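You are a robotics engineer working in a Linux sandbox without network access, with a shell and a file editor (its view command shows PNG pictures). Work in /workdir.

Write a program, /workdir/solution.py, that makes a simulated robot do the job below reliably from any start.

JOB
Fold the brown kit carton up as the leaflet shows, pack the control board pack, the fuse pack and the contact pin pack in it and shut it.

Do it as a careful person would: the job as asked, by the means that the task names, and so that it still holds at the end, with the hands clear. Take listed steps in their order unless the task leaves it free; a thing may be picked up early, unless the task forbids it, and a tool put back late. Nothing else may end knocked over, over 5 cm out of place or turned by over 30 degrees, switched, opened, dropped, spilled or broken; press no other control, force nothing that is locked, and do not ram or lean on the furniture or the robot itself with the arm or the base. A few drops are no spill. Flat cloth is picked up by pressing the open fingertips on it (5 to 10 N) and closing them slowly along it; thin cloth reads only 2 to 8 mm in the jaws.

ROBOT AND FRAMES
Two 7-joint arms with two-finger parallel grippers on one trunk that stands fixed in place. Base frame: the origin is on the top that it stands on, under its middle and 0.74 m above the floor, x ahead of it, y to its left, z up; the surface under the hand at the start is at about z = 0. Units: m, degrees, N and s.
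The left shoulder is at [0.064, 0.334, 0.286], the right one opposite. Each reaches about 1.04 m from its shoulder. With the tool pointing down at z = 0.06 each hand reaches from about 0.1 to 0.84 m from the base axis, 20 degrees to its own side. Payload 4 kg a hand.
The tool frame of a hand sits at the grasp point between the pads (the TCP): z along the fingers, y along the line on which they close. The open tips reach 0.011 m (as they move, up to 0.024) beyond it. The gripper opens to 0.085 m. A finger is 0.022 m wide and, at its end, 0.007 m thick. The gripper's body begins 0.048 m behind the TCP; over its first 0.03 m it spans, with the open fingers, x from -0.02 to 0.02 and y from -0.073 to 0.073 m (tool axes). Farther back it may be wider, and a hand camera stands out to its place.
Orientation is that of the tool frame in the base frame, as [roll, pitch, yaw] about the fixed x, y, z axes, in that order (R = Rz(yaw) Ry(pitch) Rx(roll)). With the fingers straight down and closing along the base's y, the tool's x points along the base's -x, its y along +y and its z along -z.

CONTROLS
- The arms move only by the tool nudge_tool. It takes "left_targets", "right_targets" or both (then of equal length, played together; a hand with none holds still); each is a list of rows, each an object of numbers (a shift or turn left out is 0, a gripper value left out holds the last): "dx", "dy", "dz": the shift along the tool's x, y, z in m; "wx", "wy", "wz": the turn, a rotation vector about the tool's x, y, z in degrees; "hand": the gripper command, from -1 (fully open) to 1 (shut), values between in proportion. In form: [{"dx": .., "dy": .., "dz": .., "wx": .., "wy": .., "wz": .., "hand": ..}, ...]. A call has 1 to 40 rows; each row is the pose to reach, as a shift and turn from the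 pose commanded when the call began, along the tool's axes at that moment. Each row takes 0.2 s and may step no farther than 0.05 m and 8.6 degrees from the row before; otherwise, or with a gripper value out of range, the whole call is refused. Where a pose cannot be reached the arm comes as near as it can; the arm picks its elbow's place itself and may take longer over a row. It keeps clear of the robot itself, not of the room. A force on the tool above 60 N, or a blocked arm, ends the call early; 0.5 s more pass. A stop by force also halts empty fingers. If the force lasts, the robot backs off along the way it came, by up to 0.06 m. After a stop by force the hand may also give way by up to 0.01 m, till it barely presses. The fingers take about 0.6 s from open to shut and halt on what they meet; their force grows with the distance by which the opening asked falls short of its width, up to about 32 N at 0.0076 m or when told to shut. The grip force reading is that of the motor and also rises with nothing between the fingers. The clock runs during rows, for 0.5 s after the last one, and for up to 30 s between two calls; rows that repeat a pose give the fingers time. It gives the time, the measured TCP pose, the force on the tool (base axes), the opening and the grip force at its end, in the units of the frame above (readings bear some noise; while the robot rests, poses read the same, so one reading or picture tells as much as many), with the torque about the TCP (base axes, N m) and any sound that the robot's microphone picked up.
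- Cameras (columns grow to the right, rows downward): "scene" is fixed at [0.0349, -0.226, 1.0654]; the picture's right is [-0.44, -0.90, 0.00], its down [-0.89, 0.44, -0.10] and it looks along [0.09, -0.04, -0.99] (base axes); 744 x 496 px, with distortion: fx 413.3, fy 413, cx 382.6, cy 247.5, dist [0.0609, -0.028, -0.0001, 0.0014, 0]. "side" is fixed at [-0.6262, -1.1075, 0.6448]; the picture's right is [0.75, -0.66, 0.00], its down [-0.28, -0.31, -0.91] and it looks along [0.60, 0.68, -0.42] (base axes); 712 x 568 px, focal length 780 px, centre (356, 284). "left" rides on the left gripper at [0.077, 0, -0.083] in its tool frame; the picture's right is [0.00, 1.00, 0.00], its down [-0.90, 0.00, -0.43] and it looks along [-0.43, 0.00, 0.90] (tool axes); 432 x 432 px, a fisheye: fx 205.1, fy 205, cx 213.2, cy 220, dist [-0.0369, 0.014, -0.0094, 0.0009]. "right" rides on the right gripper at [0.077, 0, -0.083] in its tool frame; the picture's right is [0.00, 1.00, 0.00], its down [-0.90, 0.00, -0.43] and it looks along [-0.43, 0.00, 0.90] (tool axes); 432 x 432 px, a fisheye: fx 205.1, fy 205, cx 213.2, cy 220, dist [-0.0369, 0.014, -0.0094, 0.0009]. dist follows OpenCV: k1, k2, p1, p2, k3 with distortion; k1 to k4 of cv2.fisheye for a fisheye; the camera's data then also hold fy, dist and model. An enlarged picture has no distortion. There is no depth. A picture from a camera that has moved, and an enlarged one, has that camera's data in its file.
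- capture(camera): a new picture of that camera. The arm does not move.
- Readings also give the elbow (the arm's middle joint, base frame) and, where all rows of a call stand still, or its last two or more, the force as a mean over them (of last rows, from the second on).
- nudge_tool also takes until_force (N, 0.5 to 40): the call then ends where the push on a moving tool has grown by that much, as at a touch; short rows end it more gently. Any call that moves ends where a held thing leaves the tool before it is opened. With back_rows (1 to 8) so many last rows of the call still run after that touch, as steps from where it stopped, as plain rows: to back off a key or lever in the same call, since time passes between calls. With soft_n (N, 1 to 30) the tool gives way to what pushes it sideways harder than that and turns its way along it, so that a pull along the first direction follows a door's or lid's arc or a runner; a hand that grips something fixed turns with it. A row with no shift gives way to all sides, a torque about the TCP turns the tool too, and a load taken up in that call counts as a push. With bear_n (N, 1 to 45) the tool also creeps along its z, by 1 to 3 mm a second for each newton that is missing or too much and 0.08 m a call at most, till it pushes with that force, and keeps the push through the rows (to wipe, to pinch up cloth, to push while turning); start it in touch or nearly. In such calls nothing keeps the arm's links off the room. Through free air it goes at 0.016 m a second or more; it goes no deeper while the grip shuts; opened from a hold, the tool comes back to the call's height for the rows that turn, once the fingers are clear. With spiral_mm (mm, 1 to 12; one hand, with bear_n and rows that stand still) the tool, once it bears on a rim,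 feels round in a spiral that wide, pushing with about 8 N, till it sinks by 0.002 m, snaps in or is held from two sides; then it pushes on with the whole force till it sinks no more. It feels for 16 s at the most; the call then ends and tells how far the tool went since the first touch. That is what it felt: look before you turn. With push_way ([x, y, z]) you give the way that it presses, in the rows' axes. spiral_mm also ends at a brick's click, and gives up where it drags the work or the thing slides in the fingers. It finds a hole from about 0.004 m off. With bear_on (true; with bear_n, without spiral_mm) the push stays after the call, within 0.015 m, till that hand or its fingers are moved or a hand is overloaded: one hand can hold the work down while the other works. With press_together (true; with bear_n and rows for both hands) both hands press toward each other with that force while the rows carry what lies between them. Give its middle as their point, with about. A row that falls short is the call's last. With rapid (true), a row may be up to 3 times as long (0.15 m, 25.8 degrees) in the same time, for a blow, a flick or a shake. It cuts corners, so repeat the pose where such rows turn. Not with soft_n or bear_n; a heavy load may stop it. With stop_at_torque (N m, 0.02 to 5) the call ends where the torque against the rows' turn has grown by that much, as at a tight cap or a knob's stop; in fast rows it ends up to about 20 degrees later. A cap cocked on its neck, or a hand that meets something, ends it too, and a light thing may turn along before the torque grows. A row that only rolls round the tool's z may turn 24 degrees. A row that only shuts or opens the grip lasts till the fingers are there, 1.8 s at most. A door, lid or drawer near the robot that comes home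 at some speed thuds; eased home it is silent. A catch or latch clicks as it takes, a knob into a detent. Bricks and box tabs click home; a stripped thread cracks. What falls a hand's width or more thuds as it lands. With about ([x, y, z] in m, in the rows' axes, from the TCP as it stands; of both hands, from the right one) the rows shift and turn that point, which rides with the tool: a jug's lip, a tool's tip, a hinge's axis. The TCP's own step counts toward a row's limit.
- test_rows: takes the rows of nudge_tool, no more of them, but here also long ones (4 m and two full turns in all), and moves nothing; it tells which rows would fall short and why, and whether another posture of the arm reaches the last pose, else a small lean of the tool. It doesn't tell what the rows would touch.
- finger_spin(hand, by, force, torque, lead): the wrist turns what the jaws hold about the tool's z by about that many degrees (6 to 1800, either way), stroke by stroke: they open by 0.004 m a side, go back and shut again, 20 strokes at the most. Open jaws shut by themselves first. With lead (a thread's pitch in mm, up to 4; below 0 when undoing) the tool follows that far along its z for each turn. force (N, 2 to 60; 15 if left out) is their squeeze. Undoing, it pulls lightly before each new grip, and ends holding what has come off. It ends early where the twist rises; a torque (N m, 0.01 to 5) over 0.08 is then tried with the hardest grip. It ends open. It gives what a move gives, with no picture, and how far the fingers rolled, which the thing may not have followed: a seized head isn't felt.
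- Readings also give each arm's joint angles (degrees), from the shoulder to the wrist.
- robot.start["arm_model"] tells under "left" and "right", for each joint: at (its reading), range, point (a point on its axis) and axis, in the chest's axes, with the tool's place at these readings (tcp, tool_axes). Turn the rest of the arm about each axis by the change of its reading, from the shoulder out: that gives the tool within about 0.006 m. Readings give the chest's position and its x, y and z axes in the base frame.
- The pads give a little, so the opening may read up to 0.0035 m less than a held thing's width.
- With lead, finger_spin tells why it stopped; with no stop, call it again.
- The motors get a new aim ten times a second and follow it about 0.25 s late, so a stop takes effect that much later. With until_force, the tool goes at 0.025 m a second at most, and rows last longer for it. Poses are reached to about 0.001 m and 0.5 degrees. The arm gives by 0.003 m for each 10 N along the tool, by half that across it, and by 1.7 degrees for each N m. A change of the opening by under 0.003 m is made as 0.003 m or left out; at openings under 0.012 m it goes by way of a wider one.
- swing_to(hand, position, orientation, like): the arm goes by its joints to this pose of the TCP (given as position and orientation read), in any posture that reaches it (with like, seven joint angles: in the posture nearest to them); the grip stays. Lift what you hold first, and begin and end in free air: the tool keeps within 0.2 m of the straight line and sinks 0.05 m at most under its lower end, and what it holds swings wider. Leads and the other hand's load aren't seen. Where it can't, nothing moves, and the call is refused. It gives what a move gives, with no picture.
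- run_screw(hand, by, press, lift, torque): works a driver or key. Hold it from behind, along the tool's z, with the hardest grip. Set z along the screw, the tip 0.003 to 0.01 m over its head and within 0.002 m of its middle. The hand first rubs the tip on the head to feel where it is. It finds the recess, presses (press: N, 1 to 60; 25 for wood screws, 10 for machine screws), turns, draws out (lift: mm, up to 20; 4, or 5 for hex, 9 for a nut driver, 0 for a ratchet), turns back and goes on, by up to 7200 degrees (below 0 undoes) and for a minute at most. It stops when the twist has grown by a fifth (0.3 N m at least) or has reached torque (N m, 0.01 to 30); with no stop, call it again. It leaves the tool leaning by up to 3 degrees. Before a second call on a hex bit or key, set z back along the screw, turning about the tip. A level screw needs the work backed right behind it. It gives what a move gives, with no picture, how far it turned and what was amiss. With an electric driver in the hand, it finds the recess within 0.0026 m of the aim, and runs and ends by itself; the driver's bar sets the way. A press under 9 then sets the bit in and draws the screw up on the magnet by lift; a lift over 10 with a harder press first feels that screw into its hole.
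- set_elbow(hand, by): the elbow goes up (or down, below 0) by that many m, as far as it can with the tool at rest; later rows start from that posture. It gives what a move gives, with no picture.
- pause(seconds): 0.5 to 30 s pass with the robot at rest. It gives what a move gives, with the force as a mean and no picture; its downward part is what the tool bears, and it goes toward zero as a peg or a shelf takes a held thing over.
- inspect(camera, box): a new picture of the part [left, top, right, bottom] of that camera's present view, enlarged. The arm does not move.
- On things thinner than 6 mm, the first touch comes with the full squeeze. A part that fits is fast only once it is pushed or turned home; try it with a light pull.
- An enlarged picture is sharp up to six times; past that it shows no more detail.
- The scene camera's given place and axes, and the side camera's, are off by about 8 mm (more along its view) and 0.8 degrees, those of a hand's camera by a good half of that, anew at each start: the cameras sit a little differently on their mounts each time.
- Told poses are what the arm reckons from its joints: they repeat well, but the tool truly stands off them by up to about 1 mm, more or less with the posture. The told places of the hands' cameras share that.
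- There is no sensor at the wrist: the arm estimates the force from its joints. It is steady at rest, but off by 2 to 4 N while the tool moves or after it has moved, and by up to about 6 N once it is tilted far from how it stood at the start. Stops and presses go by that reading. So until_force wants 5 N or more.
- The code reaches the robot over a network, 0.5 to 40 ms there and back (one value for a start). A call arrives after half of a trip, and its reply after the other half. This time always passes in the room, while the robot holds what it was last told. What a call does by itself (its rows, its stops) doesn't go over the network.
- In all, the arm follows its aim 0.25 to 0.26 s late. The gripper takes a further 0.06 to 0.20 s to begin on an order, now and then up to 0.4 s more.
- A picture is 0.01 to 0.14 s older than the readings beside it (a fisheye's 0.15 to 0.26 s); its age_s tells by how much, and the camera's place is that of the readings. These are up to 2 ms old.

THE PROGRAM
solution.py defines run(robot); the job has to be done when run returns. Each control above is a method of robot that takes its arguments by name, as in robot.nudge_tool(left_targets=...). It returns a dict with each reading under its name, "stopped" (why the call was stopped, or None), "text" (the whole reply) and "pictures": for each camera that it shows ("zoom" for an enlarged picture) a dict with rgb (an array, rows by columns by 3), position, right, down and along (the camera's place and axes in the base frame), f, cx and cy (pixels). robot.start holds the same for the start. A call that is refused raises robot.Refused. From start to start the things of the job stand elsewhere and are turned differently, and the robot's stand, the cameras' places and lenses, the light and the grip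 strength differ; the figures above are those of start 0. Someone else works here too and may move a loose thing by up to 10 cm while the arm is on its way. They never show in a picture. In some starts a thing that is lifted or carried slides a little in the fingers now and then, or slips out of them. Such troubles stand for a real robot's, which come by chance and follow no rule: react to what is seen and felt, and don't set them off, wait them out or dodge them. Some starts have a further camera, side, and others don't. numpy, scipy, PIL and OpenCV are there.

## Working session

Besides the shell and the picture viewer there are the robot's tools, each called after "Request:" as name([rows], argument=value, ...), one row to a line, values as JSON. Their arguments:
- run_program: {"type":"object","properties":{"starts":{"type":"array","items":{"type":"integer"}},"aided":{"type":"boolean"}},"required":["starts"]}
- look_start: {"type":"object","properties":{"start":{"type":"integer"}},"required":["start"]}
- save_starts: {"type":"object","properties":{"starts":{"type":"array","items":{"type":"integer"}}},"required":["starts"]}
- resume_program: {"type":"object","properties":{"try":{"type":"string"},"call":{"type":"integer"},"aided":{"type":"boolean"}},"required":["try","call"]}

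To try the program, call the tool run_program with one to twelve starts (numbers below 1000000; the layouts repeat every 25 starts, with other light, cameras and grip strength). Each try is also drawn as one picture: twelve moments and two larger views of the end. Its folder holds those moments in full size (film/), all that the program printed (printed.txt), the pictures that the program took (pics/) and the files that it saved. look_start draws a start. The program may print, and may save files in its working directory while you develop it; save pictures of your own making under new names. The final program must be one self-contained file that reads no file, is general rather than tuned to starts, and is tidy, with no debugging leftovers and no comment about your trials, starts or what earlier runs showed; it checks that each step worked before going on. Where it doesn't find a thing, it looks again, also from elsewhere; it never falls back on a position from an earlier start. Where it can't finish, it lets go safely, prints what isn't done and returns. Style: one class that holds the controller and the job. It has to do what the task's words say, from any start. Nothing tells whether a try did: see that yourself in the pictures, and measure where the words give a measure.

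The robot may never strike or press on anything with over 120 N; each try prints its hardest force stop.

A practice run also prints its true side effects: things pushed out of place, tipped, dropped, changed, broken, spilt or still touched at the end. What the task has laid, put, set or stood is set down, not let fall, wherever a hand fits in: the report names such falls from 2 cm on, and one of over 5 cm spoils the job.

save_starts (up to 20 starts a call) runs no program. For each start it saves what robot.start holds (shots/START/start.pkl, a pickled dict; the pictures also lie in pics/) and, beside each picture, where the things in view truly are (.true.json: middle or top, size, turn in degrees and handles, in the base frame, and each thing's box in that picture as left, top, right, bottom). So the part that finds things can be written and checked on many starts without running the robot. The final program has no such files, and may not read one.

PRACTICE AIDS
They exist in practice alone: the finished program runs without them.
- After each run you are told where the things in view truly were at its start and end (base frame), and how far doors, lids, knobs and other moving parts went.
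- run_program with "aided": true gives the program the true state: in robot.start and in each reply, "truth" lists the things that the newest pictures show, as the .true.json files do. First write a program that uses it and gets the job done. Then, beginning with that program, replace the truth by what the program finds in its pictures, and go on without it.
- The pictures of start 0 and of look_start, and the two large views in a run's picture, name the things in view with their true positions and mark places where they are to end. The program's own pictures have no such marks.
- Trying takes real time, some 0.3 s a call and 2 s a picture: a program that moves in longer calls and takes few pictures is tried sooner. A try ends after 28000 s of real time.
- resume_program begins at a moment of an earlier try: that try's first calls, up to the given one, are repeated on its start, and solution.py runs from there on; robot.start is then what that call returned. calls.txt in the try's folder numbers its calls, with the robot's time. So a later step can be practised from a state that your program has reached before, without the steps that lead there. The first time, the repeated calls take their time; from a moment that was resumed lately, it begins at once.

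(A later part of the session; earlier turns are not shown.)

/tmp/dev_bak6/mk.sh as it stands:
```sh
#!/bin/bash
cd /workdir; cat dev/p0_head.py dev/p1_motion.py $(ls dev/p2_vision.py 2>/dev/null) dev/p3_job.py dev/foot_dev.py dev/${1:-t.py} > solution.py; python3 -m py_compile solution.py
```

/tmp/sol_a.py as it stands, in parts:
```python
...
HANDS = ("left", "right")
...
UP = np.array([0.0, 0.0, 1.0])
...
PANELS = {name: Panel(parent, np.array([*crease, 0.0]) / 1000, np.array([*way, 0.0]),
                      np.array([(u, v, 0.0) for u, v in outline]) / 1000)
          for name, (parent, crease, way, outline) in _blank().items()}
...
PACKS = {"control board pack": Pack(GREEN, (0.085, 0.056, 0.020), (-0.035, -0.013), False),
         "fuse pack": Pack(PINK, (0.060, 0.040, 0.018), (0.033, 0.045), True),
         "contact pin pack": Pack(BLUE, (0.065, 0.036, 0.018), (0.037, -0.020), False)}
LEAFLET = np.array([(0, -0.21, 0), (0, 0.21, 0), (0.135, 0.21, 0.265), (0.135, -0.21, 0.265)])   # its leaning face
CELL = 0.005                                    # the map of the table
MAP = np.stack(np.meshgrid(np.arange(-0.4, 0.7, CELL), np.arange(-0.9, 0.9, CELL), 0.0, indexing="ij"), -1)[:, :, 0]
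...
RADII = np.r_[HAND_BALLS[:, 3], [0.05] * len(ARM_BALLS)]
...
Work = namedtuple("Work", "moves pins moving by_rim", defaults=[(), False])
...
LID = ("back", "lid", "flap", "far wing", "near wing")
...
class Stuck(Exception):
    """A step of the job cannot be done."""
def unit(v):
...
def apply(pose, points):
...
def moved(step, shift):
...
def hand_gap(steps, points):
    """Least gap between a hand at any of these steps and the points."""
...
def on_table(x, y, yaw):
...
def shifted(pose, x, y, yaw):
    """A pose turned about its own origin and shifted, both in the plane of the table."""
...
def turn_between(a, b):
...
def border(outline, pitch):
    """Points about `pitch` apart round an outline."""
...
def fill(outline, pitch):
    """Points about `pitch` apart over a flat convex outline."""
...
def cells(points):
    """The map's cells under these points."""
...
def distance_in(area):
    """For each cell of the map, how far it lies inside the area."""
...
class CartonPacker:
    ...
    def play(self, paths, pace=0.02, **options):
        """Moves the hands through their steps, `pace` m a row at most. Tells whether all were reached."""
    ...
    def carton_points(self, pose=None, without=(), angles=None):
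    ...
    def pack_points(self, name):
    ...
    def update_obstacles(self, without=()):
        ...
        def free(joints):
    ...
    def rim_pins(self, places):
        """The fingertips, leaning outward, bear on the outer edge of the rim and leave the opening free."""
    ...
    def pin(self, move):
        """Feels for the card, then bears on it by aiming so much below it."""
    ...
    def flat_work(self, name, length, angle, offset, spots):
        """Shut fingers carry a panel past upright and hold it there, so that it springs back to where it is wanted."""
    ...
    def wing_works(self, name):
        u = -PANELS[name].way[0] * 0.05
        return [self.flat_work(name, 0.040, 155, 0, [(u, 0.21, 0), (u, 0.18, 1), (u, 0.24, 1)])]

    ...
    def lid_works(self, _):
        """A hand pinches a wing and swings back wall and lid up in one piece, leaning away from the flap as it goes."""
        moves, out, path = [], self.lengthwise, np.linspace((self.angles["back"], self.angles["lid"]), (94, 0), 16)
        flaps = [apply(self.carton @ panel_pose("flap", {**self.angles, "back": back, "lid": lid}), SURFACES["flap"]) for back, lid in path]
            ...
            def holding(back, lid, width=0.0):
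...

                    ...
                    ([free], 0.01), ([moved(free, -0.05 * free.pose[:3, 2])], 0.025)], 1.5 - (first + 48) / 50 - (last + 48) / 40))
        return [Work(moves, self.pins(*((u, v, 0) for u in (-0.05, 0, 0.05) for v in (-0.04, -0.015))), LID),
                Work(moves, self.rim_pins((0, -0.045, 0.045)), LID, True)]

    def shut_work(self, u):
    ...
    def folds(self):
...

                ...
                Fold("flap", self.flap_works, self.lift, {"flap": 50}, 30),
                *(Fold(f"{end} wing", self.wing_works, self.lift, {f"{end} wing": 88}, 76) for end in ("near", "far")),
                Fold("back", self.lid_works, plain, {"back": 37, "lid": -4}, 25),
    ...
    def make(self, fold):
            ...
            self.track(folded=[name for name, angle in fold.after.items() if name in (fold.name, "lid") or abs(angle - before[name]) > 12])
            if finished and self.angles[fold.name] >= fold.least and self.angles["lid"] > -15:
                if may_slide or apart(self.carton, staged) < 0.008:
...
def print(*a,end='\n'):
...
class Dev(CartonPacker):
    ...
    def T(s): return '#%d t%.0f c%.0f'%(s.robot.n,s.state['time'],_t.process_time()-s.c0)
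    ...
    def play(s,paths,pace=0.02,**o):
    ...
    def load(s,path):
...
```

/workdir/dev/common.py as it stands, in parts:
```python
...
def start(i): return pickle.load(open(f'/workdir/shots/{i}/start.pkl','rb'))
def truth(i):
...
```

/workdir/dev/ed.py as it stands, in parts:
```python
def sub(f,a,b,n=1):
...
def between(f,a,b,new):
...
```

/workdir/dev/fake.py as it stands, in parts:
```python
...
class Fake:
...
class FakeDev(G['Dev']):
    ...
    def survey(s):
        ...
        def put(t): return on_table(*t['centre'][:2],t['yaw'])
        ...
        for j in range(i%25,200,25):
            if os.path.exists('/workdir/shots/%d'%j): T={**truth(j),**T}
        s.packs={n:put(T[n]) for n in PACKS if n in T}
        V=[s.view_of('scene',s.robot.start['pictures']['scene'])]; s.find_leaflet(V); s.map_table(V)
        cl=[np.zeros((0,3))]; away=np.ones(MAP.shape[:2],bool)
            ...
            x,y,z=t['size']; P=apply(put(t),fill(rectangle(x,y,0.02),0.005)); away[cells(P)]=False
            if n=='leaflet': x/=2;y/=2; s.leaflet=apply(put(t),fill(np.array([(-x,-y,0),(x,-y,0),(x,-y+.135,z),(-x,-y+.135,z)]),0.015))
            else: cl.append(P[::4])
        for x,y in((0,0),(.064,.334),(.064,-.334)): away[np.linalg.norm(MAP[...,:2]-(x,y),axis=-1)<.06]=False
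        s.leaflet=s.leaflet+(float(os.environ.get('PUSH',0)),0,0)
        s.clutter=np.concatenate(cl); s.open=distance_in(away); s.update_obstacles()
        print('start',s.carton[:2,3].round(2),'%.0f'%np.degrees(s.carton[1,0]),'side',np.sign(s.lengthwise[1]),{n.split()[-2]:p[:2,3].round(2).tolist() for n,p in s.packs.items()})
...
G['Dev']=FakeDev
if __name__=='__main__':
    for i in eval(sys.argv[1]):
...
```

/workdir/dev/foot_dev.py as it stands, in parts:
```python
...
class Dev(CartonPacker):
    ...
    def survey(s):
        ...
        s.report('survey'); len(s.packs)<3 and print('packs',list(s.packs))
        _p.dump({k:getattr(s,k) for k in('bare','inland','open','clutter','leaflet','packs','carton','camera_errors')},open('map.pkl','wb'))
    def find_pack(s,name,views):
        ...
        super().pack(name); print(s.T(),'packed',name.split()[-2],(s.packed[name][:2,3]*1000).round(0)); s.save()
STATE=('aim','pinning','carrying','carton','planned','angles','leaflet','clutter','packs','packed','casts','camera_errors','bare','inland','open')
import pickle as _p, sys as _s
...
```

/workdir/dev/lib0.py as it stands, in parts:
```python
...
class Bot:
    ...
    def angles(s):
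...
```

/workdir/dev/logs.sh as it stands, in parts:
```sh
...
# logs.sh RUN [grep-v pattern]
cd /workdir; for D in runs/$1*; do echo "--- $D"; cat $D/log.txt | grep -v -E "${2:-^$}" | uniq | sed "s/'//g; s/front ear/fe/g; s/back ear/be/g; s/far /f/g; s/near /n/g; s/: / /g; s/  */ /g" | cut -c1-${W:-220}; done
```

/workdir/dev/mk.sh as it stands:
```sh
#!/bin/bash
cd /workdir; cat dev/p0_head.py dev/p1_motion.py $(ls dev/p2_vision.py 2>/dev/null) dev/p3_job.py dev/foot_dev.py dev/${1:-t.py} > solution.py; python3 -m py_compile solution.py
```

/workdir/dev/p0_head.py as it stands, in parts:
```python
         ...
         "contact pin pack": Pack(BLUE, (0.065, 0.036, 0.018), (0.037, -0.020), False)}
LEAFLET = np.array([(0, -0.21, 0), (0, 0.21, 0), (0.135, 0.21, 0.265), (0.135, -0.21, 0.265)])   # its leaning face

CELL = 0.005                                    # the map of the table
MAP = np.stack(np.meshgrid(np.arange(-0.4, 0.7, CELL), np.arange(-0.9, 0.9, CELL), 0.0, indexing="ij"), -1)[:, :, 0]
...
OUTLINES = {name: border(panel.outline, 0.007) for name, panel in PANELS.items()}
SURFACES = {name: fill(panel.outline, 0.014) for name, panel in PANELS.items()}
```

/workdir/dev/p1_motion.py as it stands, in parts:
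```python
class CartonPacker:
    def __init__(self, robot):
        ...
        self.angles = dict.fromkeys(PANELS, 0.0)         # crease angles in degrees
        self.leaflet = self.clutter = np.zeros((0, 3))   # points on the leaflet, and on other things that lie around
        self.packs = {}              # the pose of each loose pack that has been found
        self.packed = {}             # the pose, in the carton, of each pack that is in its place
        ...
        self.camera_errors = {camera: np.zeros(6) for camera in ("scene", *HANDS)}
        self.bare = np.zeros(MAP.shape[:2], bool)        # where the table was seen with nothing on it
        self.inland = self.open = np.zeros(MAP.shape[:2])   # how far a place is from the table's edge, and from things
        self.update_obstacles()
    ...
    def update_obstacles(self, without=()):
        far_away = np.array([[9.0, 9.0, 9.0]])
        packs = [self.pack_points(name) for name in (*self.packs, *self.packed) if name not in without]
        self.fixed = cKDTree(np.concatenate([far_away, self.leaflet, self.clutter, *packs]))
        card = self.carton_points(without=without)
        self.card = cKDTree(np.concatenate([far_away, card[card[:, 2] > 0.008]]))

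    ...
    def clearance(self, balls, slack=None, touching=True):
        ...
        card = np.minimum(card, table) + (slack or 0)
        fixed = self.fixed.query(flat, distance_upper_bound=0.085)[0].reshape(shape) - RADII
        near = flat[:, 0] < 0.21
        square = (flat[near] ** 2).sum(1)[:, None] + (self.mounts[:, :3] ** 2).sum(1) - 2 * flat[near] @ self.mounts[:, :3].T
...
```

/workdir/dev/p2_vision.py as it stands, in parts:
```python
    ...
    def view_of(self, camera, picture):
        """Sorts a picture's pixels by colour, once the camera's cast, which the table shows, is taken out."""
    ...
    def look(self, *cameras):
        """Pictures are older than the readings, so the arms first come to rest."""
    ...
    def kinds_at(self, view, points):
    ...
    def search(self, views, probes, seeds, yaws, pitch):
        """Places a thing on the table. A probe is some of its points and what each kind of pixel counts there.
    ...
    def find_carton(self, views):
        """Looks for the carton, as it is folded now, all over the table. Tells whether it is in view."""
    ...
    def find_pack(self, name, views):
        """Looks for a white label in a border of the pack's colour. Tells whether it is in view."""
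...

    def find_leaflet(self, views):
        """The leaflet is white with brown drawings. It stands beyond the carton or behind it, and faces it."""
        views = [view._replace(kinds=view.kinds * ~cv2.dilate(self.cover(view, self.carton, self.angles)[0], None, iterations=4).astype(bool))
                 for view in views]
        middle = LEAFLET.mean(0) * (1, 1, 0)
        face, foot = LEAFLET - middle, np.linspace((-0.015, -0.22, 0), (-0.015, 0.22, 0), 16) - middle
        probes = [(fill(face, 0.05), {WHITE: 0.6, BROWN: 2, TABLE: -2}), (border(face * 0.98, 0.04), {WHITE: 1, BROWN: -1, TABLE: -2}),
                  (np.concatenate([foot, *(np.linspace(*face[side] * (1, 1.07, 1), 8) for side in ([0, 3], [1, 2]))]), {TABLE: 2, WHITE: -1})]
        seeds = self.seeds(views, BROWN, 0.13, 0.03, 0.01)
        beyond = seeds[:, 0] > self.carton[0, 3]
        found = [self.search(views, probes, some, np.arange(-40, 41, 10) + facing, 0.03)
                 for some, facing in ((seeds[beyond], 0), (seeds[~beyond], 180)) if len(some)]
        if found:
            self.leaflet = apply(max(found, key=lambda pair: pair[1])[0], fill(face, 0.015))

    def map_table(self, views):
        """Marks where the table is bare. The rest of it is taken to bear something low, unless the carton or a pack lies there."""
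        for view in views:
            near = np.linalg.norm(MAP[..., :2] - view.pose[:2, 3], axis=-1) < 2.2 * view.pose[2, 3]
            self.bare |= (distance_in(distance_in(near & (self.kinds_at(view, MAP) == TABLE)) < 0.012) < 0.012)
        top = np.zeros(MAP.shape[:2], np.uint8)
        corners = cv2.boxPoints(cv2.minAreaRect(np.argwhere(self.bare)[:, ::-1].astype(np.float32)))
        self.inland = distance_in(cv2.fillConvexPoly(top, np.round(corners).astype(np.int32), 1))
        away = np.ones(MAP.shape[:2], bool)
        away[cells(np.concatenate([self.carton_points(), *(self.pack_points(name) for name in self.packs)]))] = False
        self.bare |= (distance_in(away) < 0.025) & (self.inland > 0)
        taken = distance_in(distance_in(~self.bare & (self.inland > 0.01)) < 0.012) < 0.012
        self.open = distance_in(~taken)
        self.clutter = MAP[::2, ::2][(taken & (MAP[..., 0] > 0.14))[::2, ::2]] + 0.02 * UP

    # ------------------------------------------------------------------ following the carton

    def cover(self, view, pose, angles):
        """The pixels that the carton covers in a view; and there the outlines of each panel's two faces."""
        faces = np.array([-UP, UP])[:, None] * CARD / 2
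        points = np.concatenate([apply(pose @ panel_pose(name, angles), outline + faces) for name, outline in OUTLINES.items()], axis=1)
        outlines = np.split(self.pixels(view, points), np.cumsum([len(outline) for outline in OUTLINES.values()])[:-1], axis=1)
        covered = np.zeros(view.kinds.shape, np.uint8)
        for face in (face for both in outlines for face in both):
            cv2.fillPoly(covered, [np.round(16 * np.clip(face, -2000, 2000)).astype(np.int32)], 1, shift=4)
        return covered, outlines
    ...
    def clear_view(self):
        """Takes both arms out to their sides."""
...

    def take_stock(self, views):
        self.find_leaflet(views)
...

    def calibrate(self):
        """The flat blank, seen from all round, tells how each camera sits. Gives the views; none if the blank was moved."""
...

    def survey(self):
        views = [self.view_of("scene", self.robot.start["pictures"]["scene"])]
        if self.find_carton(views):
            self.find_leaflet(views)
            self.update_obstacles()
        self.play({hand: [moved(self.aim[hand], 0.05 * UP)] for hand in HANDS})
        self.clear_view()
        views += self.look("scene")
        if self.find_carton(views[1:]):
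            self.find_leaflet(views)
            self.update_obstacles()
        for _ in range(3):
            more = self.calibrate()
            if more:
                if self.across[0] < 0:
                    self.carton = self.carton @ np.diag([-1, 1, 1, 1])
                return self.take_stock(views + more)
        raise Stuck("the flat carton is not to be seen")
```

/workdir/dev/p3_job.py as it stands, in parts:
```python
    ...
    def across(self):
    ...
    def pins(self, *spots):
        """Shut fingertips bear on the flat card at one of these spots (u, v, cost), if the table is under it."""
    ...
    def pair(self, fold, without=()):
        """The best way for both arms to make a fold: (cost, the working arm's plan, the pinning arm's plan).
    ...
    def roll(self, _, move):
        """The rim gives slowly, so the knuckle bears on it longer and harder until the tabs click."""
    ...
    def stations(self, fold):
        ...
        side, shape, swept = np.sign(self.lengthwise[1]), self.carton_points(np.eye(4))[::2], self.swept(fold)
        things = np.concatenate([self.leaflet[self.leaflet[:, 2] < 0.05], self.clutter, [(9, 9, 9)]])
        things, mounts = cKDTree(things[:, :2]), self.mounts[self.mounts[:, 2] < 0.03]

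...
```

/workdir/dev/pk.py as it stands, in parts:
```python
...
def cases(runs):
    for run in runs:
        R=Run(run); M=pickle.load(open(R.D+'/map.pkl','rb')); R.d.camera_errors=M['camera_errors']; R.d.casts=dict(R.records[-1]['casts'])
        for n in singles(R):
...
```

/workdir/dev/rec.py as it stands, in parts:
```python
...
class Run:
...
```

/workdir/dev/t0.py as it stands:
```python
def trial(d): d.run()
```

View /workdir/dev/s1.png

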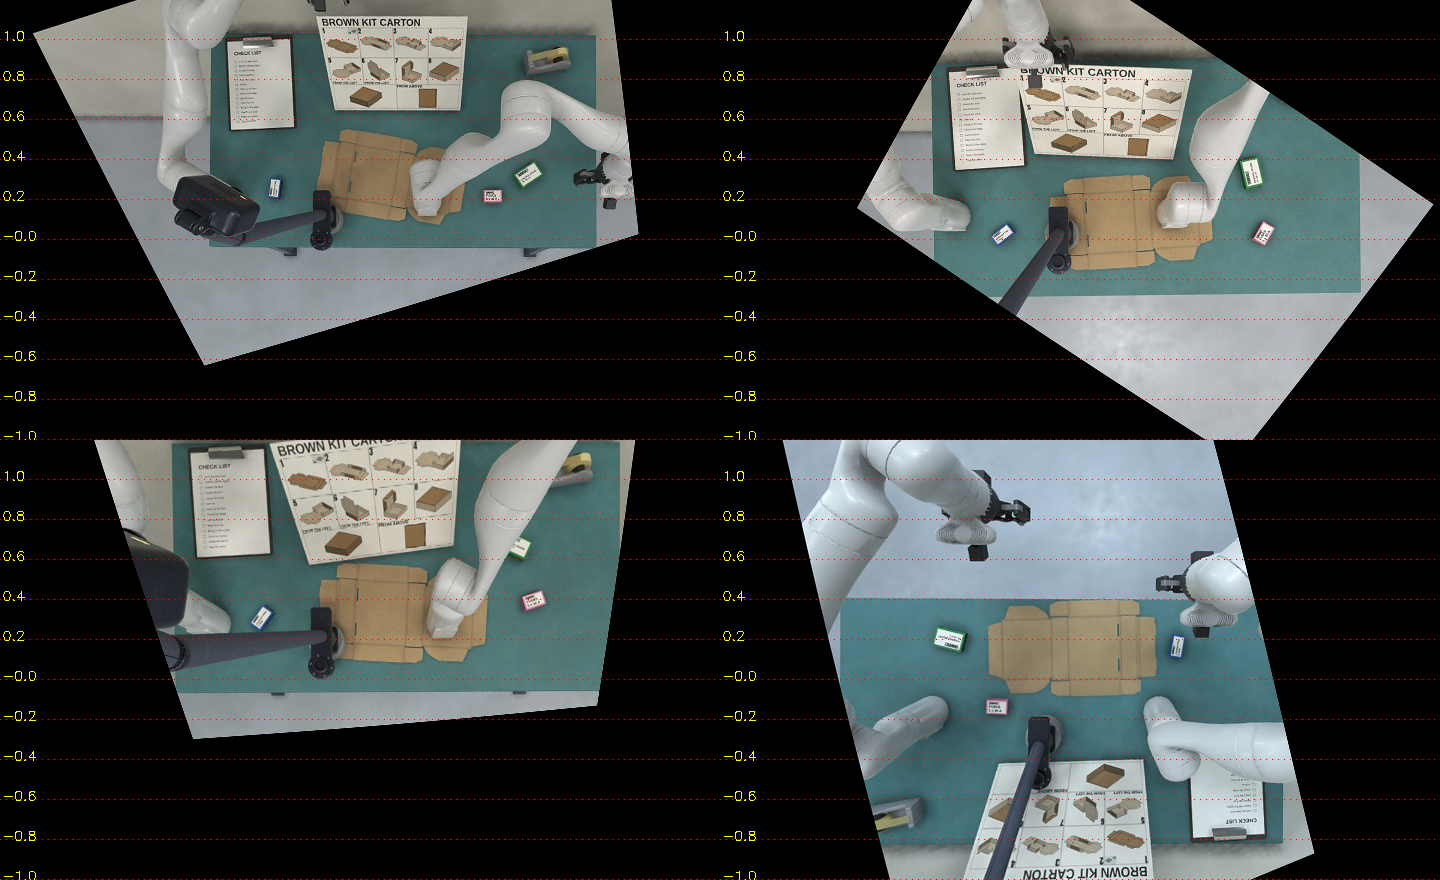

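```bash
cd /workdir/dev; cp -r /workdir/dev /tmp/dev_bak7; cat ed.py
python3 - <<'E'
from ed import *
sub(M,'''        self.bare = np.zeros(MAP.shape[:2], bool)        # where the table was seen with nothing on it
''','''        self.wall = (UP, 9.0)        # the way to the room's wall, and how far off it is
''')
sub(M,'''        self.leaflet = self.clutter = np.zeros((0, 3))   # points on the leaflet, and on other things that lie around
''','''        self.leaflet = on_table(9, 9, 0)                 # the pose of the leaflet's foot
        self.clutter = np.zeros((0, 3))                  # points on other things that lie around
''')
sub(M,"np.concatenate([far_away, self.leaflet, self.clutter, *packs])","np.concatenate([apply(self.leaflet, LEAFLET_POINTS), self.clutter, *packs])")
sub(M,'''        far_away = np.array([[9.0, 9.0, 9.0]])
''','')
sub(M,"cKDTree(np.concatenate([far_away, card[card[:, 2] > 0.008]]))","cKDTree(np.concatenate([[(9, 9, 9)], card[card[:, 2] > 0.008]]))")
sub(M,'''        fixed = self.fixed.query(flat, distance_upper_bound=0.085)[0].reshape(shape) - RADII
''','''        fixed = np.minimum(self.fixed.query(flat, distance_upper_bound=0.085)[0], self.wall[1] - flat @ self.wall[0]).reshape(shape) - RADII
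''')
sub(H,'''SURFACES = {name: fill(panel.outline, 0.014) for name, panel in PANELS.items()}
''','''SURFACES = {name: fill(panel.outline, 0.014) for name, panel in PANELS.items()}
LEAFLET_POINTS = fill(LEAFLET, 0.015)
''')
sub(H,'''(0.135, -0.21, 0.265)])   # its leaning face
''','''(0.135, -0.21, 0.265)])   # its leaning face
LEAFLET_DEPTH = 0.193
''')
sub(J,'''        things = np.concatenate([self.leaflet[self.leaflet[:, 2] < 0.05], self.clutter, [(9, 9, 9)]])
''','''        things = np.concatenate([apply(self.leaflet, LEAFLET_POINTS[LEAFLET_POINTS[:, 2] < 0.05]), self.clutter])
''')
between(V,"    def find_leaflet(self, views):","    # ------------------------------------------------------------------ following the carton",'''    def find_leaflet(self, views):
        """The leaflet is white with brown drawings. It stands on the table, beyond the carton or behind it, and faces it."""
        views = [view._replace(kinds=view.kinds * ~cv2.dilate(self.cover(view, self.carton, self.angles)[0], None, iterations=4).astype(bool))
                 for view in views]
        paper, ground = {WHITE: 1, BY_ARM: 0.5, BROWN: -1, TABLE: -2}, {TABLE: 2, WHITE: -1}

        def probes(margin):
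            inner, outer = (LEAFLET + way * margin * np.sign(LEAFLET.mean(0) - LEAFLET) * (0.5, 1, 1) for way in (1, -1))
            outer[:2] = LEAFLET[:2] + margin * np.array([(-1, -1, 0), (-1, 1, 0)])
            return [(fill(LEAFLET, 0.05), {WHITE: 0.6, BROWN: 2, TABLE: -2}), (border(inner, 0.02), paper), (border(outer, 0.02), ground)]

        places, found = MAP[::6, ::6][self.inland[::6, ::6] > 0.02], []
        for way in (1, -1):
            seeds = places[(way * (places - self.carton[:3, 3])[:, 0] > 0.08) & (np.abs(places[:, 1]) < 0.6)]
            if len(seeds):
                found.append(self.search([view for view in views if view.camera == "scene"], probes(0.012), seeds, np.arange(-40, 41, 10) + 90 - 90 * way, 0.03))
        if found:
            pose = max(found, key=lambda pair: pair[1])[0]
            self.leaflet = self.search(views, probes(0.003), pose[None, :3, 3], turn_between(np.eye(4), pose) + np.array([-4, 0, 4]), 0.016)[0]

    def map_table(self, views):
        """Finds the table, the leaflet on it and the wall behind that. Where the table is not seen bare,
        it is taken to bear something low, unless the carton or a pack lies there."""
        bare = np.zeros(MAP.shape[:2], bool)
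        for view in views:
            near = np.linalg.norm(MAP[..., :2] - view.pose[:2, 3], axis=-1) < 2.2 * view.pose[2, 3]
            bare |= (distance_in(distance_in(near & (self.kinds_at(view, MAP) == TABLE)) < 0.012) < 0.012)
        corners = np.round(cv2.boxPoints(cv2.minAreaRect(np.argwhere(bare)[:, ::-1].astype(np.float32)))).astype(np.int32)
        self.inland = distance_in(cv2.fillConvexPoly(np.zeros(bare.shape, np.uint8), corners, 1))
        away = np.ones(bare.shape, bool)
        away[cells(np.concatenate([self.carton_points(), *(self.pack_points(name) for name in self.packs)]))] = False
        taken = distance_in(distance_in(~bare & (distance_in(away) >= 0.025) & (self.inland > 0.01)) < 0.012) < 0.012
        self.open = distance_in(~taken)
        self.clutter = MAP[::2, ::2][(taken & (MAP[..., 0] > 0.14))[::2, ::2]] + 0.02 * UP
        self.find_leaflet(views)
        corners = MAP[0, 0] + CELL * np.pad(corners[:, ::-1], ((0, 0), (0, 1)))
        back = max(unit(corners - np.roll(corners, 1, axis=0)), key=lambda way: way @ self.leaflet[:3, 0])
        self.wall = (back, max((corners @ back).max(), apply(self.leaflet, (LEAFLET_DEPTH, 0, 0)) @ back))
        self.update_obstacles()

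''')
between(V,"    def take_stock(self, views):","    def calibrate(self):","")
between(V,"    def survey(self):",'        raise Stuck("the flat carton','''    def survey(self):
        views = [self.view_of("scene", self.robot.start["pictures"]["scene"])]
        self.find_carton(views)
        self.map_table(views)
        self.play({hand: [moved(self.aim[hand], 0.05 * UP)] for hand in HANDS})
        self.clear_view()
        views += self.look("scene")
        self.find_carton(views[1:])
        self.map_table(views)
        for _ in range(3):
            more = self.calibrate()
            if more:
                if self.across[0] < 0:
                    self.carton = self.carton @ np.diag([-1, 1, 1, 1])
                for name in PACKS:
                    self.find_pack(name, more)
                return self.map_table(views + more)
''')
sub(D,"for k in('bare','inland','open','clutter','leaflet','packs','carton','camera_errors')","for k in('wall','inland','open','clutter','leaflet','packs','carton','camera_errors')")
sub(D,"'camera_errors','bare','inland','open')","'camera_errors','wall','inland','open')")
E
tail -30 p2_vision.py; ./mk.sh t0.py
```

```text
def sub(f,a,b,n=1):
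    s=open(f).read(); assert s.count(a)>=1,(f,a); open(f,'w').write(s.replace(a,b) if n==0 else s.replace(a,b,n))
def between(f,a,b,new):
    s=open(f).read(); i=s.index(a); j=s.index(b,i) if b else len(s); open(f,'w').write(s[:i]+new+s[j:])
H,M,V,J,D=['/workdir/dev/'+f for f in('p0_head.py','p1_motion.py','p2_vision.py','p3_job.py','foot_dev.py')]
                close += self.look_from([hand], self.at(0, 0.04), (yaw, yaw - 25, yaw + 25), height)
        self.clear_view()
        scene += self.look("scene")
        self.fit(scene[1:], (0.02, 0.008, 0.004), {})
        if np.abs(self.carton - by_scene)[:3, 3].max() > 0.004 or self.mismatch(scene) > 0.15 or not self.find_carton(close):
            return []
        self.camera_errors["scene"] = self.camera_errors["scene"] + np.r_[(self.carton - by_scene)[:3, 3] @ scene[0].pose[:3, :3], 0, 0, 0]
        self.fit(scene + close, (0.015, 0.008, 0.004, 0.003, 0.002), {}, calibrate=True)
        self.angles = dict.fromkeys(PANELS, 0.0)
        return scene + close if self.mismatch(close) < 0.04 else []

    def survey(self):
        views = [self.view_of("scene", self.robot.start["pictures"]["scene"])]
        self.find_carton(views)
        self.map_table(views)
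        self.play({hand: [moved(self.aim[hand], 0.05 * UP)] for hand in HANDS})
        self.clear_view()
        views += self.look("scene")
        self.find_carton(views[1:])
        self.map_table(views)
        for _ in range(3):
            more = self.calibrate()
            if more:
                if self.across[0] < 0:
                    self.carton = self.carton @ np.diag([-1, 1, 1, 1])
                for name in PACKS:
                    self.find_pack(name, more)
                return self.map_table(views + more)
        raise Stuck("the flat carton is not to be seen")
```

```bash
cd /workdir/dev; export OMP_NUM_THREADS=1 OPENBLAS_NUM_THREADS=1; python3 - <<'E'
from ed import *
sub(V,"self.find_pack(name, more)","self.find_pack(name, views + more)")
E
./mk.sh t0.py; cat > lf.py <<'E'
import sys; sys.path.insert(0,'/workdir/dev')
from rec import *
def true_leaflet(i):
    for j in range(i%25,200,25):
        if os.path.exists('/workdir/shots/%d'%j) and 'leaflet' in truth(j):
            t=truth(j)['leaflet']; p=on_table(*t['centre'][:2],t['yaw']+90); return shifted(p,*(-.0965*p[:2,0]),0)
def rep(d,i):
    t=true_leaflet(i); L=d.leaflet
    return 'L %s %4.0f wall %s %.3f'%(L[:2,3].round(3),turn_between(np.eye(4),L),d.wall[0][:2].round(2),d.wall[1])+(' err %s %.1f'%((t[:2,:2].T@(L-t)[:2,3]*1000).round(0),turn_between(t,L)) if t is not None else '')
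if __name__=='__main__':
  if sys.argv[1]=='shots':
    for i in sorted(int(x) for x in os.listdir('/workdir/shots')):
        f=Fake(i); d=CartonPacker(f); V=[d.view_of('scene',f.start['pictures']['scene'])]; t0=time.time(); d.find_carton(V); d.map_table(V); print(i,i%25,rep(d,i),'%.1fs'%(time.time()-t0),flush=True)
  else:
    for D in sorted(glob.glob('/workdir/runs/%s_start*'%sys.argv[1])):
        r=Run(D); d=r.d; i=int(D.split('start')[1]); m=pickle.load(open(D+'/map.pkl','rb')); d.carton,d.camera_errors,d.packs=m['carton'],m['camera_errors'],m['packs']
        n=int(open(D+'/log.txt').read().split('survey')[0].split('#')[-1].split()[0])
        V=[d.view_of('scene',load(D+'/pics/000_scene'))]+[r.view(c) for c in r.calls if c<=n]; t0=time.time(); d.map_table(V); print(i,i%25,rep(d,i),'%.1fs'%(time.time()-t0),flush=True)
E
python3 lf.py shots > /tmp/o1 2>&1 & python3 lf.py '06[89]' > /tmp/o2 2>&1; wait; cat /tmp/o1; echo; cat /tmp/o2
```

```text
0 0 L [ 0.29 -0.29]  -20 wall [ 1.   -0.01] 0.626 err [-11.   6.] -0.7 1.7s
1 1 L [-0.12  0.15] -168 wall [-1.    0.01] 0.377 2.4s
2 2 L [ 0.35 -0.32]   -4 wall [1.   0.01] 0.542 err [17.  9.] 0.1 1.6s
3 3 L [-0.11  0.27]  172 wall [-1.  0.] 0.360 1.5s
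4 4 L [0.38 0.18]   -4 wall [1. 0.] 0.635 err [  9. -15.] -0.4 1.8s
5 5 L [-0.07  0.06] -176 wall [-1.    0.02] 0.318 1.8s
6 6 L [ 0.36 -0.23]   -0 wall [1. 0.] 0.600 err [-11.   0.] -0.4 1.6s
7 7 L [-0.11 -0.02]  166 wall [-1.  0.] 0.365 1.5s
8 8 L [ 0.3  -0.19]   14 wall [1.   0.01] 0.643 err [ 5. -8.] 0.9 1.9s
9 9 L [-0.08 -0.06] -178 wall [-1.  0.] 0.320 1.9s
10 10 L [ 0.24 -0.13]   -2 wall [1.   0.01] 0.535 err [ 9. -8.] 0.7 1.5s
11 11 L [ 0.31 -0.25]   -3 wall [1. 0.] 0.640 err [25.  4.] -1.0 1.5s
12 12 L [-0.12  0.27] -171 wall [-1.  0.] 0.370 1.6s
13 13 L [ 0.38 -0.35]    3 wall [ 1.   -0.01] 0.623 err [ -9. -28.] -0.0 1.5s
14 14 L [-0.14  0.19]  168 wall [-1.   -0.01] 0.388 1.5s
15 15 L [-0.11  0.18] -176 wall [-1.  0.] 0.400 1.4s
16 16 L [-0.08 -0.25]  175 wall [-1.   -0.01] 0.340 1.7s
17 17 L [-0.1  -0.01]  177 wall [-1.   -0.01] 0.391 1.9s
18 18 L [-0.17  0.33]  171 wall [-1.  0.] 0.400 1.7s
19 19 L [ 0.31 -0.19]  -13 wall [ 1.   -0.01] 0.645 err [10. -9.] -0.9 1.4s
20 20 L [ 0.28 -0.14]    7 wall [1. 0.] 0.610 err [24.  8.] 0.4 1.8s
21 21 L [-0.13 -0.3 ]  170 wall [-1.  0.] 0.380 1.8s
22 22 L [ 0.3  -0.18]   16 wall [1. 0.] 0.620 err [-6. -7.] 1.1 1.4s
23 23 L [-0.11  0.13]  172 wall [-1.  0.] 0.300 1.4s
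24 24 L [-0.02 -0.27] -175 wall [-1.   -0.01] 0.341 1.5s
25 0 L [ 0.29 -0.29]  -19 wall [1.   0.01] 0.618 err [-8.  8.] 0.4 1.6s
26 1 L [-0.13  0.15] -168 wall [-1.   -0.01] 0.379 2.1s
27 2 L [ 0.33 -0.34]   -4 wall [1. 0.] 0.620 err [-4. -8.] 0.0 1.6s
28 3 L [-0.11  0.28]  172 wall [-1.  0.] 0.360 1.5s
29 4 L [0.37 0.2 ]   -4 wall [1.   0.01] 0.631 err [-1.  2.] 0.4 1.6s
30 5 L [-0.09  0.06] -175 wall [-1.  -0.1] 0.311 1.5s
31 6 L [ 0.39 -0.22]   -1 wall [1. 0.] 0.635 err [19. 13.] -0.9 1.5s
50 0 L [ 0.3  -0.29]  -19 wall [1. 0.] 0.635 err [5. 6.] 0.3 1.4s
51 1 L [-0.12  0.14] -168 wall [-1.   -0.01] 0.374 1.4s
75 0 L [ 0.29 -0.29]  -18 wall [1.   0.02] 0.614 err [-7.  6.] 1.2 1.5s
76 1 L [-0.1   0.14] -170 wall [-1.  0.] 0.355 1.6s
100 0 L [ 0.3  -0.29]  -19 wall [1.   0.02] 0.473 err [-2.  7.] 0.2 1.4s
101 1 L [-0.13  0.15] -170 wall [-1.    0.01] 0.389 1.4s
125 0 L [ 0.28 -0.29]  -18 wall [1. 0.] 0.610 err [-18.   2.] 0.5 1.6s
126 1 L [-0.13  0.16] -170 wall [-1.    0.01] 0.382 1.6s

44 19 L [ 0.3  -0.18]  -12 wall [1. 0.] 0.625 err [ 0. -1.] 0.4 0.9s
54 4 L [0.37 0.2 ]   -4 wall [1.   0.01] 0.632 err [2. 1.] 0.3 1.6s
56 6 L [ 0.37 -0.23]    0 wall [1. 0.] 0.620 err [ 0. -1.] 0.0 1.4s
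57 7 L [-0.12 -0.03]  166 wall [-1.  0.] 0.375 0.9s
59 9 L [-0.09 -0.07] -179 wall [-1.  0.] 0.315 0.8s
63 13 L [ 0.38 -0.32]    3 wall [1. 0.] 0.625 err [-1. -3.] 0.4 0.9s
65 15 L [-0.11  0.18] -175 wall [-1.    0.01] 0.406 0.9s
67 17 L [-0.09 -0.01]  176 wall [-1.  0.] 0.375 0.9s
76 1 L [-0.12  0.14] -169 wall [-1.   -0.01] 0.374 1.6s
80 5 L [-0.08  0.05] -176 wall [-1.  0.] 0.330 0.8s
25 0 L [ 0.3 -0.3]  -19 wall [1. 0.] 0.625 err [ 1. -1.] -0.1 0.8s
28 3 L [-0.12  0.28]  172 wall [-1.  0.] 0.375 1.1s
37 12 L [-0.13  0.27] -171 wall [-1.  0.] 0.380 1.0s
39 14 L [-0.13  0.2 ]  168 wall [-1.  0.] 0.375 1.3s
41 16 L [-0.07 -0.26]  174 wall [-1.  0.] 0.325 0.9s
43 18 L [-0.18  0.33]  171 wall [-1.    0.01] 0.401 1.0s
46 21 L [-0.13 -0.28]  169 wall [-1.  0.] 0.375 1.0s
48 23 L [-0.1   0.13]  172 wall [-1.  0.] 0.380 1.1s
49 24 L [-0.02 -0.27] -176 wall [-1.  0.] 0.315 1.2s
59 9 L [-0.08 -0.07] -178 wall [-1.  0.] 0.315 0.8s
67 17 L [-0.09 -0.01]  176 wall [-1.  0.] 0.380 1.0s
80 5 L [-0.08  0.05] -176 wall [-1.  0.] 0.330 1.2s
```

```bash
cd /workdir/dev; export OMP_NUM_THREADS=1 OPENBLAS_NUM_THREADS=1; python3 - <<'E'
from ed import *
F='/workdir/dev/fake.py'
sub(F,"s.find_leaflet(V); s.map_table(V)","s.map_table(V)")
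sub(F,"""            if n=='leaflet': x/=2;y/=2; s.leaflet=apply(put(t),fill(np.array([(-x,-y,0),(x,-y,0),(x,-y+.135,z),(-x,-y+.135,z)]),0.015))
""","""            if n=='leaflet':
                p=on_table(t['centre'][0]+float(os.environ.get('PUSH',0)),t['centre'][1]+float(os.environ.get('PUSHY',0)),float(os.environ.get('YAW',t['yaw']+90))); s.leaflet=shifted(p,*(-.0965*p[:2,0]),0)
                s.wall=(np.array([1.,0,0]),{10:.53,20:.58}.get(i%25,.625))
""")
sub(F,"        s.leaflet=s.leaflet+(float(os.environ.get('PUSH',0)),0,0)\n","")
sub(J,'''        return [Work(moves, self.pins(*((u, v, 0) for u in (-0.05, 0, 0.05) for v in (-0.04, -0.015))), LID),
                Work(moves, self.rim_pins((0, -0.045, 0.045)), LID, True)]
''','''        raised = self.carton_points(angles={**self.angles, "back": 96, "lid": 4}, without=[name for name in PANELS if name not in LID[1:]])
        on_floor = self.pins(*((u, v, 0) for u in (-0.05, 0, 0.05) for v in (-0.04, -0.015)))
        return [Work(moves, [pin for pin in on_floor if hand_gap(pin.steps[-1:], raised) > 0.008], LID),
                Work(moves, self.rim_pins((0, -0.045, 0.045)), LID, True)]
''')
sub(J,'self.flat_work(name, 0.040, 155, 0,','self.flat_work(name, 0.040, 167, 0,')
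sub(J,'{f"{end} wing": 88}, 76)','{f"{end} wing": 93}, 80)')
sub(J,'self.angles["lid"] > -15','self.angles["lid"] > -30')
E
./mk.sh t0.py; cp ../solution.py /tmp/sol_a.py; (SOL=/tmp/sol_a.py PUSH=0.043 YAW=0 timeout 560 python3 fake.py '[8,22,11,20,10]' > /tmp/o1 2>&1 &  SOL=/tmp/sol_a.py timeout 560 python3 fake.py '[0,2,19,4,6,13]' > /tmp/o2 2>&1; wait); cat /tmp/o1 /tmp/o2 | grep -v "packed\|aside" | cut -c1-200
```

```text
----- 8
start [ 0.1  -0.16] 6 side -1.0 {'board': [0.27, -0.57], 'fuse': [0.04, -0.64], 'pin': [0.23, 0.12]}
#2 t2 c6 station far side [0.12  0.075] 0 
#52 t79 c12 station near side [0.09  0.195] 0 
Stopped, since there is no place where both hands reach the carton. Not done: folding the far front ear, folding the far back ear, folding the near front ear, folding the near back ear, folding the in
 fs:2.9 ns:3.0
#88 t134 c14 END
----- 22
start [ 0.07 -0.16] 18 side -1.0 {'board': [0.16, -0.56], 'fuse': [0.06, -0.56], 'pin': [0.02, 0.2]}
#3 t3 c8 station far side [0.12  0.075] 0 
#54 t82 c15 station near side [0.09  0.195] 0 
Stopped, since there is no place where both hands reach the carton. Not done: folding the far front ear, folding the far back ear, folding the near front ear, folding the near back ear, folding the in
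 fs:2.7 ns:3.0
#89 t136 c17 END
----- 11
start [ 0.15 -0.16] -3 side -1.0 {'board': [0.26, -0.6], 'fuse': [0.1, -0.56], 'pin': [0.07, 0.09]}
#3 t3 c8 station far side [0.12  0.075] 0 
#58 t85 c15 station near side [0.09  0.195] 0 
Stopped, since there is no place where both hands reach the carton. Not done: folding the far front ear, folding the far back ear, folding the near front ear, folding the near back ear, folding the in
 fs:2.9 ns:3.0
#93 t139 c18 END
----- 20
start [ 0.09 -0.15] -4 side -1.0 {'board': [0.28, -0.54], 'fuse': [0.12, -0.59], 'pin': [0.07, 0.19]}
#2 t2 c3 station far side [0.105 0.075] 0 
#54 t82 c8 station near side [ 0.09  -0.125] 12 
Stopped, since there is no place where both hands reach the carton. Not done: folding the far front ear, folding the far back ear, folding the near front ear, folding the near back ear, folding the in
 fs:3.0 ns:2.8
#88 t135 c10 END
----- 10
start [ 0.03 -0.14] 3 side -1.0 {'board': [0.18, -0.57], 'fuse': [-0.01, -0.6], 'pin': [0.0, 0.18]}
#2 t3 c6 station far side [ 0.034 -0.142] 3 here
Stopped, since there is no place where both hands reach the carton. Not done: folding the far front ear, folding the far back ear, folding the near front ear, folding the near back ear, folding the in
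 fs:1.7 ns:3.4
#50 t77 c10 END
----- 0
start [ 0.04 -0.16] -18 side -1.0 {'board': [0.08, -0.58], 'fuse': [0.21, -0.62], 'pin': [0.18, 0.04]}
#4 t5 c7 station far side [0.12  0.075] 0 
#67 t97 c14 station near side [0.18  0.155] 12 
#140 t202 c21 station near front ear [0.18  0.035] 0 
#172 t250 c28 station near back ear [ 0.15  -0.045] 0 
#213 t316 c36 station inner [ 0.195 -0.045] -12 
#259 t393 c41 station flap [0.195 0.075] 0 
#313 t471 c51 station far wing [0.195 0.155] 0 
#341 t512 c62 station back [0.195 0.035] 0 
#358 t537 c68 station back [ 0.255 -0.005] -12 
#378 t562 c76 station lid [0.18  0.035] 0 
#448 t651 c88 station lid [0.195 0.115] 0 
 fs:2.9 ns:2.6 ffe:4.3 fbe:3.2 nfe:1.4 nbe:1.7 i:2.5 i:5.0 f:0.7 r:0.4 f:2.1 nw:1.1 fw:3.6 b:1.4 l:5.0
#478 t703 c89 END
----- 2
start [ 0.14 -0.16] -6 side -1.0 {'board': [0.08, -0.56], 'fuse': [0.18, -0.59], 'pin': [0.14, 0.14]}
#2 t2 c3 station far side [ 0.195 -0.045] 0 
#53 t74 c18 station near side [0.135 0.195] 12 
#86 t128 c21 station far front ear [ 0.195 -0.045] 0 
#128 t198 c29 station near front ear [0.195 0.035] 0 
#156 t239 c38 station near back ear [ 0.195 -0.045] 0 
#237 t367 c45 station flap [0.195 0.075] 0 
#289 t442 c55 station far wing [0.195 0.155] 0 
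#319 t485 c61 station back [ 0.21  -0.005] 0 
 fs:1.7 ns:3.2 ffe:1.4 fbe:3.1 nfe:1.5 nbe:1.5 i:2.1 i:0.9 f:0.5 r:3.1 f:2.0 nw:1.0 fw:3.7 b:3.6 l:4.3
#434 t646 c73 END
----- 19
start [ 0.05 -0.16] 17 side -1.0 {'board': [-0.0, -0.6], 'fuse': [0.24, -0.62], 'pin': [0.08, 0.11]}
#3 t4 c2 station far side [0.195 0.075] -12 
#59 t86 c12 station near side [0.21  0.115] -12 
#114 t167 c22 station near front ear [0.15  0.035] 0 
#139 t203 c26 station near back ear [0.225 0.155] -12 
#185 t271 c38 station inner [0.195 0.035] -12 
#245 t366 c44 station flap [0.21  0.075] -12 
#295 t436 c69 station far wing [0.18  0.155] -12 
#324 t479 c84 station back [0.21  0.035] -12 
#355 t522 c91 station lid [0.225 0.195] 0 
 fs:2.0 ns:2.6 ffe:1.1 fbe:2.4 nfe:1.5 nbe:2.9 i:2.3 i:4.0 f:0.5 r:0.5 f:2.3 nw:1.9 fw:6.4 b:3.8 l:2.9
#461 t671 c103 END
----- 4
start [0.2  0.12] 12 side -1.0 {'board': [0.17, -0.29], 'fuse': [0.02, -0.16], 'pin': [0.19, 0.46]}
#3 t4 c8 station far side [ 0.195 -0.005] 0 
#67 t92 c19 station near side [0.195 0.075] 0 
#127 t181 c29 station near front ear [ 0.24  -0.005] 0 
#247 t369 c44 station near wing [0.24  0.075] 0 
#296 t443 c55 station back [ 0.24  -0.005] 0 
Stopped, since an arm finds no free way to its work. Not done: packing the contact pin pack, shutting the carton.
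 fs:3.1 ns:3.1 ffe:2.6 fbe:2.3 nfe:1.9 nbe:2.4 i:2.1 i:4.8 f:1.0 r:0.7 f:2.7 nw:0.9 fw:2.7 b:2.8
#358 t525 c58 END
----- 6
start [ 0.15 -0.15] -9 side -1.0 {'board': [0.15, -0.67], 'fuse': [0.08, -0.55], 'pin': [0.1, 0.18]}
#2 t2 c8 station far side [0.15  0.075] 0 
#54 t81 c15 station near side [0.18  0.115] 12 
#112 t168 c24 station near front ear [0.15  0.035] 0 
#138 t206 c29 station near back ear [ 0.195 -0.005] 0 
#243 t365 c42 station near wing [0.195 0.075] 0 
#270 t405 c48 station far wing [0.165 0.075] 0 
#298 t444 c53 station back [ 0.24  -0.005] 0 
 fs:2.8 ns:2.8 ffe:4.2 fbe:1.2 nfe:2.2 nbe:5.3 i:3.1 i:0.7 f:0.4 r:3.8 f:2.2 nw:1.0 fw:7.0 b:2.2 l:3.5
#424 t613 c64 END
----- 13
start [ 0.08 -0.16] -9 side -1.0 {'board': [0.24, -0.56], 'fuse': [0.13, -0.72], 'pin': [0.17, 0.13]}
#3 t4 c3 station far side [0.225 0.075] 0 
#88 t137 c16 station near front ear [ 0.24  -0.045] 0 
#202 t318 c25 station near wing [0.225 0.075] 0 
#235 t366 c31 station far wing [0.24  0.155] 0 
#261 t408 c40 station back [ 0.24  -0.005] 0 
 fs:1.9 ns:2.9 ffe:1.2 fbe:1.2 nfe:1.9 nbe:1.5 i:1.6 i:4.0 f:0.8 r:0.4 f:3.4 nw:0.9 fw:4.0 b:2.8 l:3.5
#374 t564 c57 END
```

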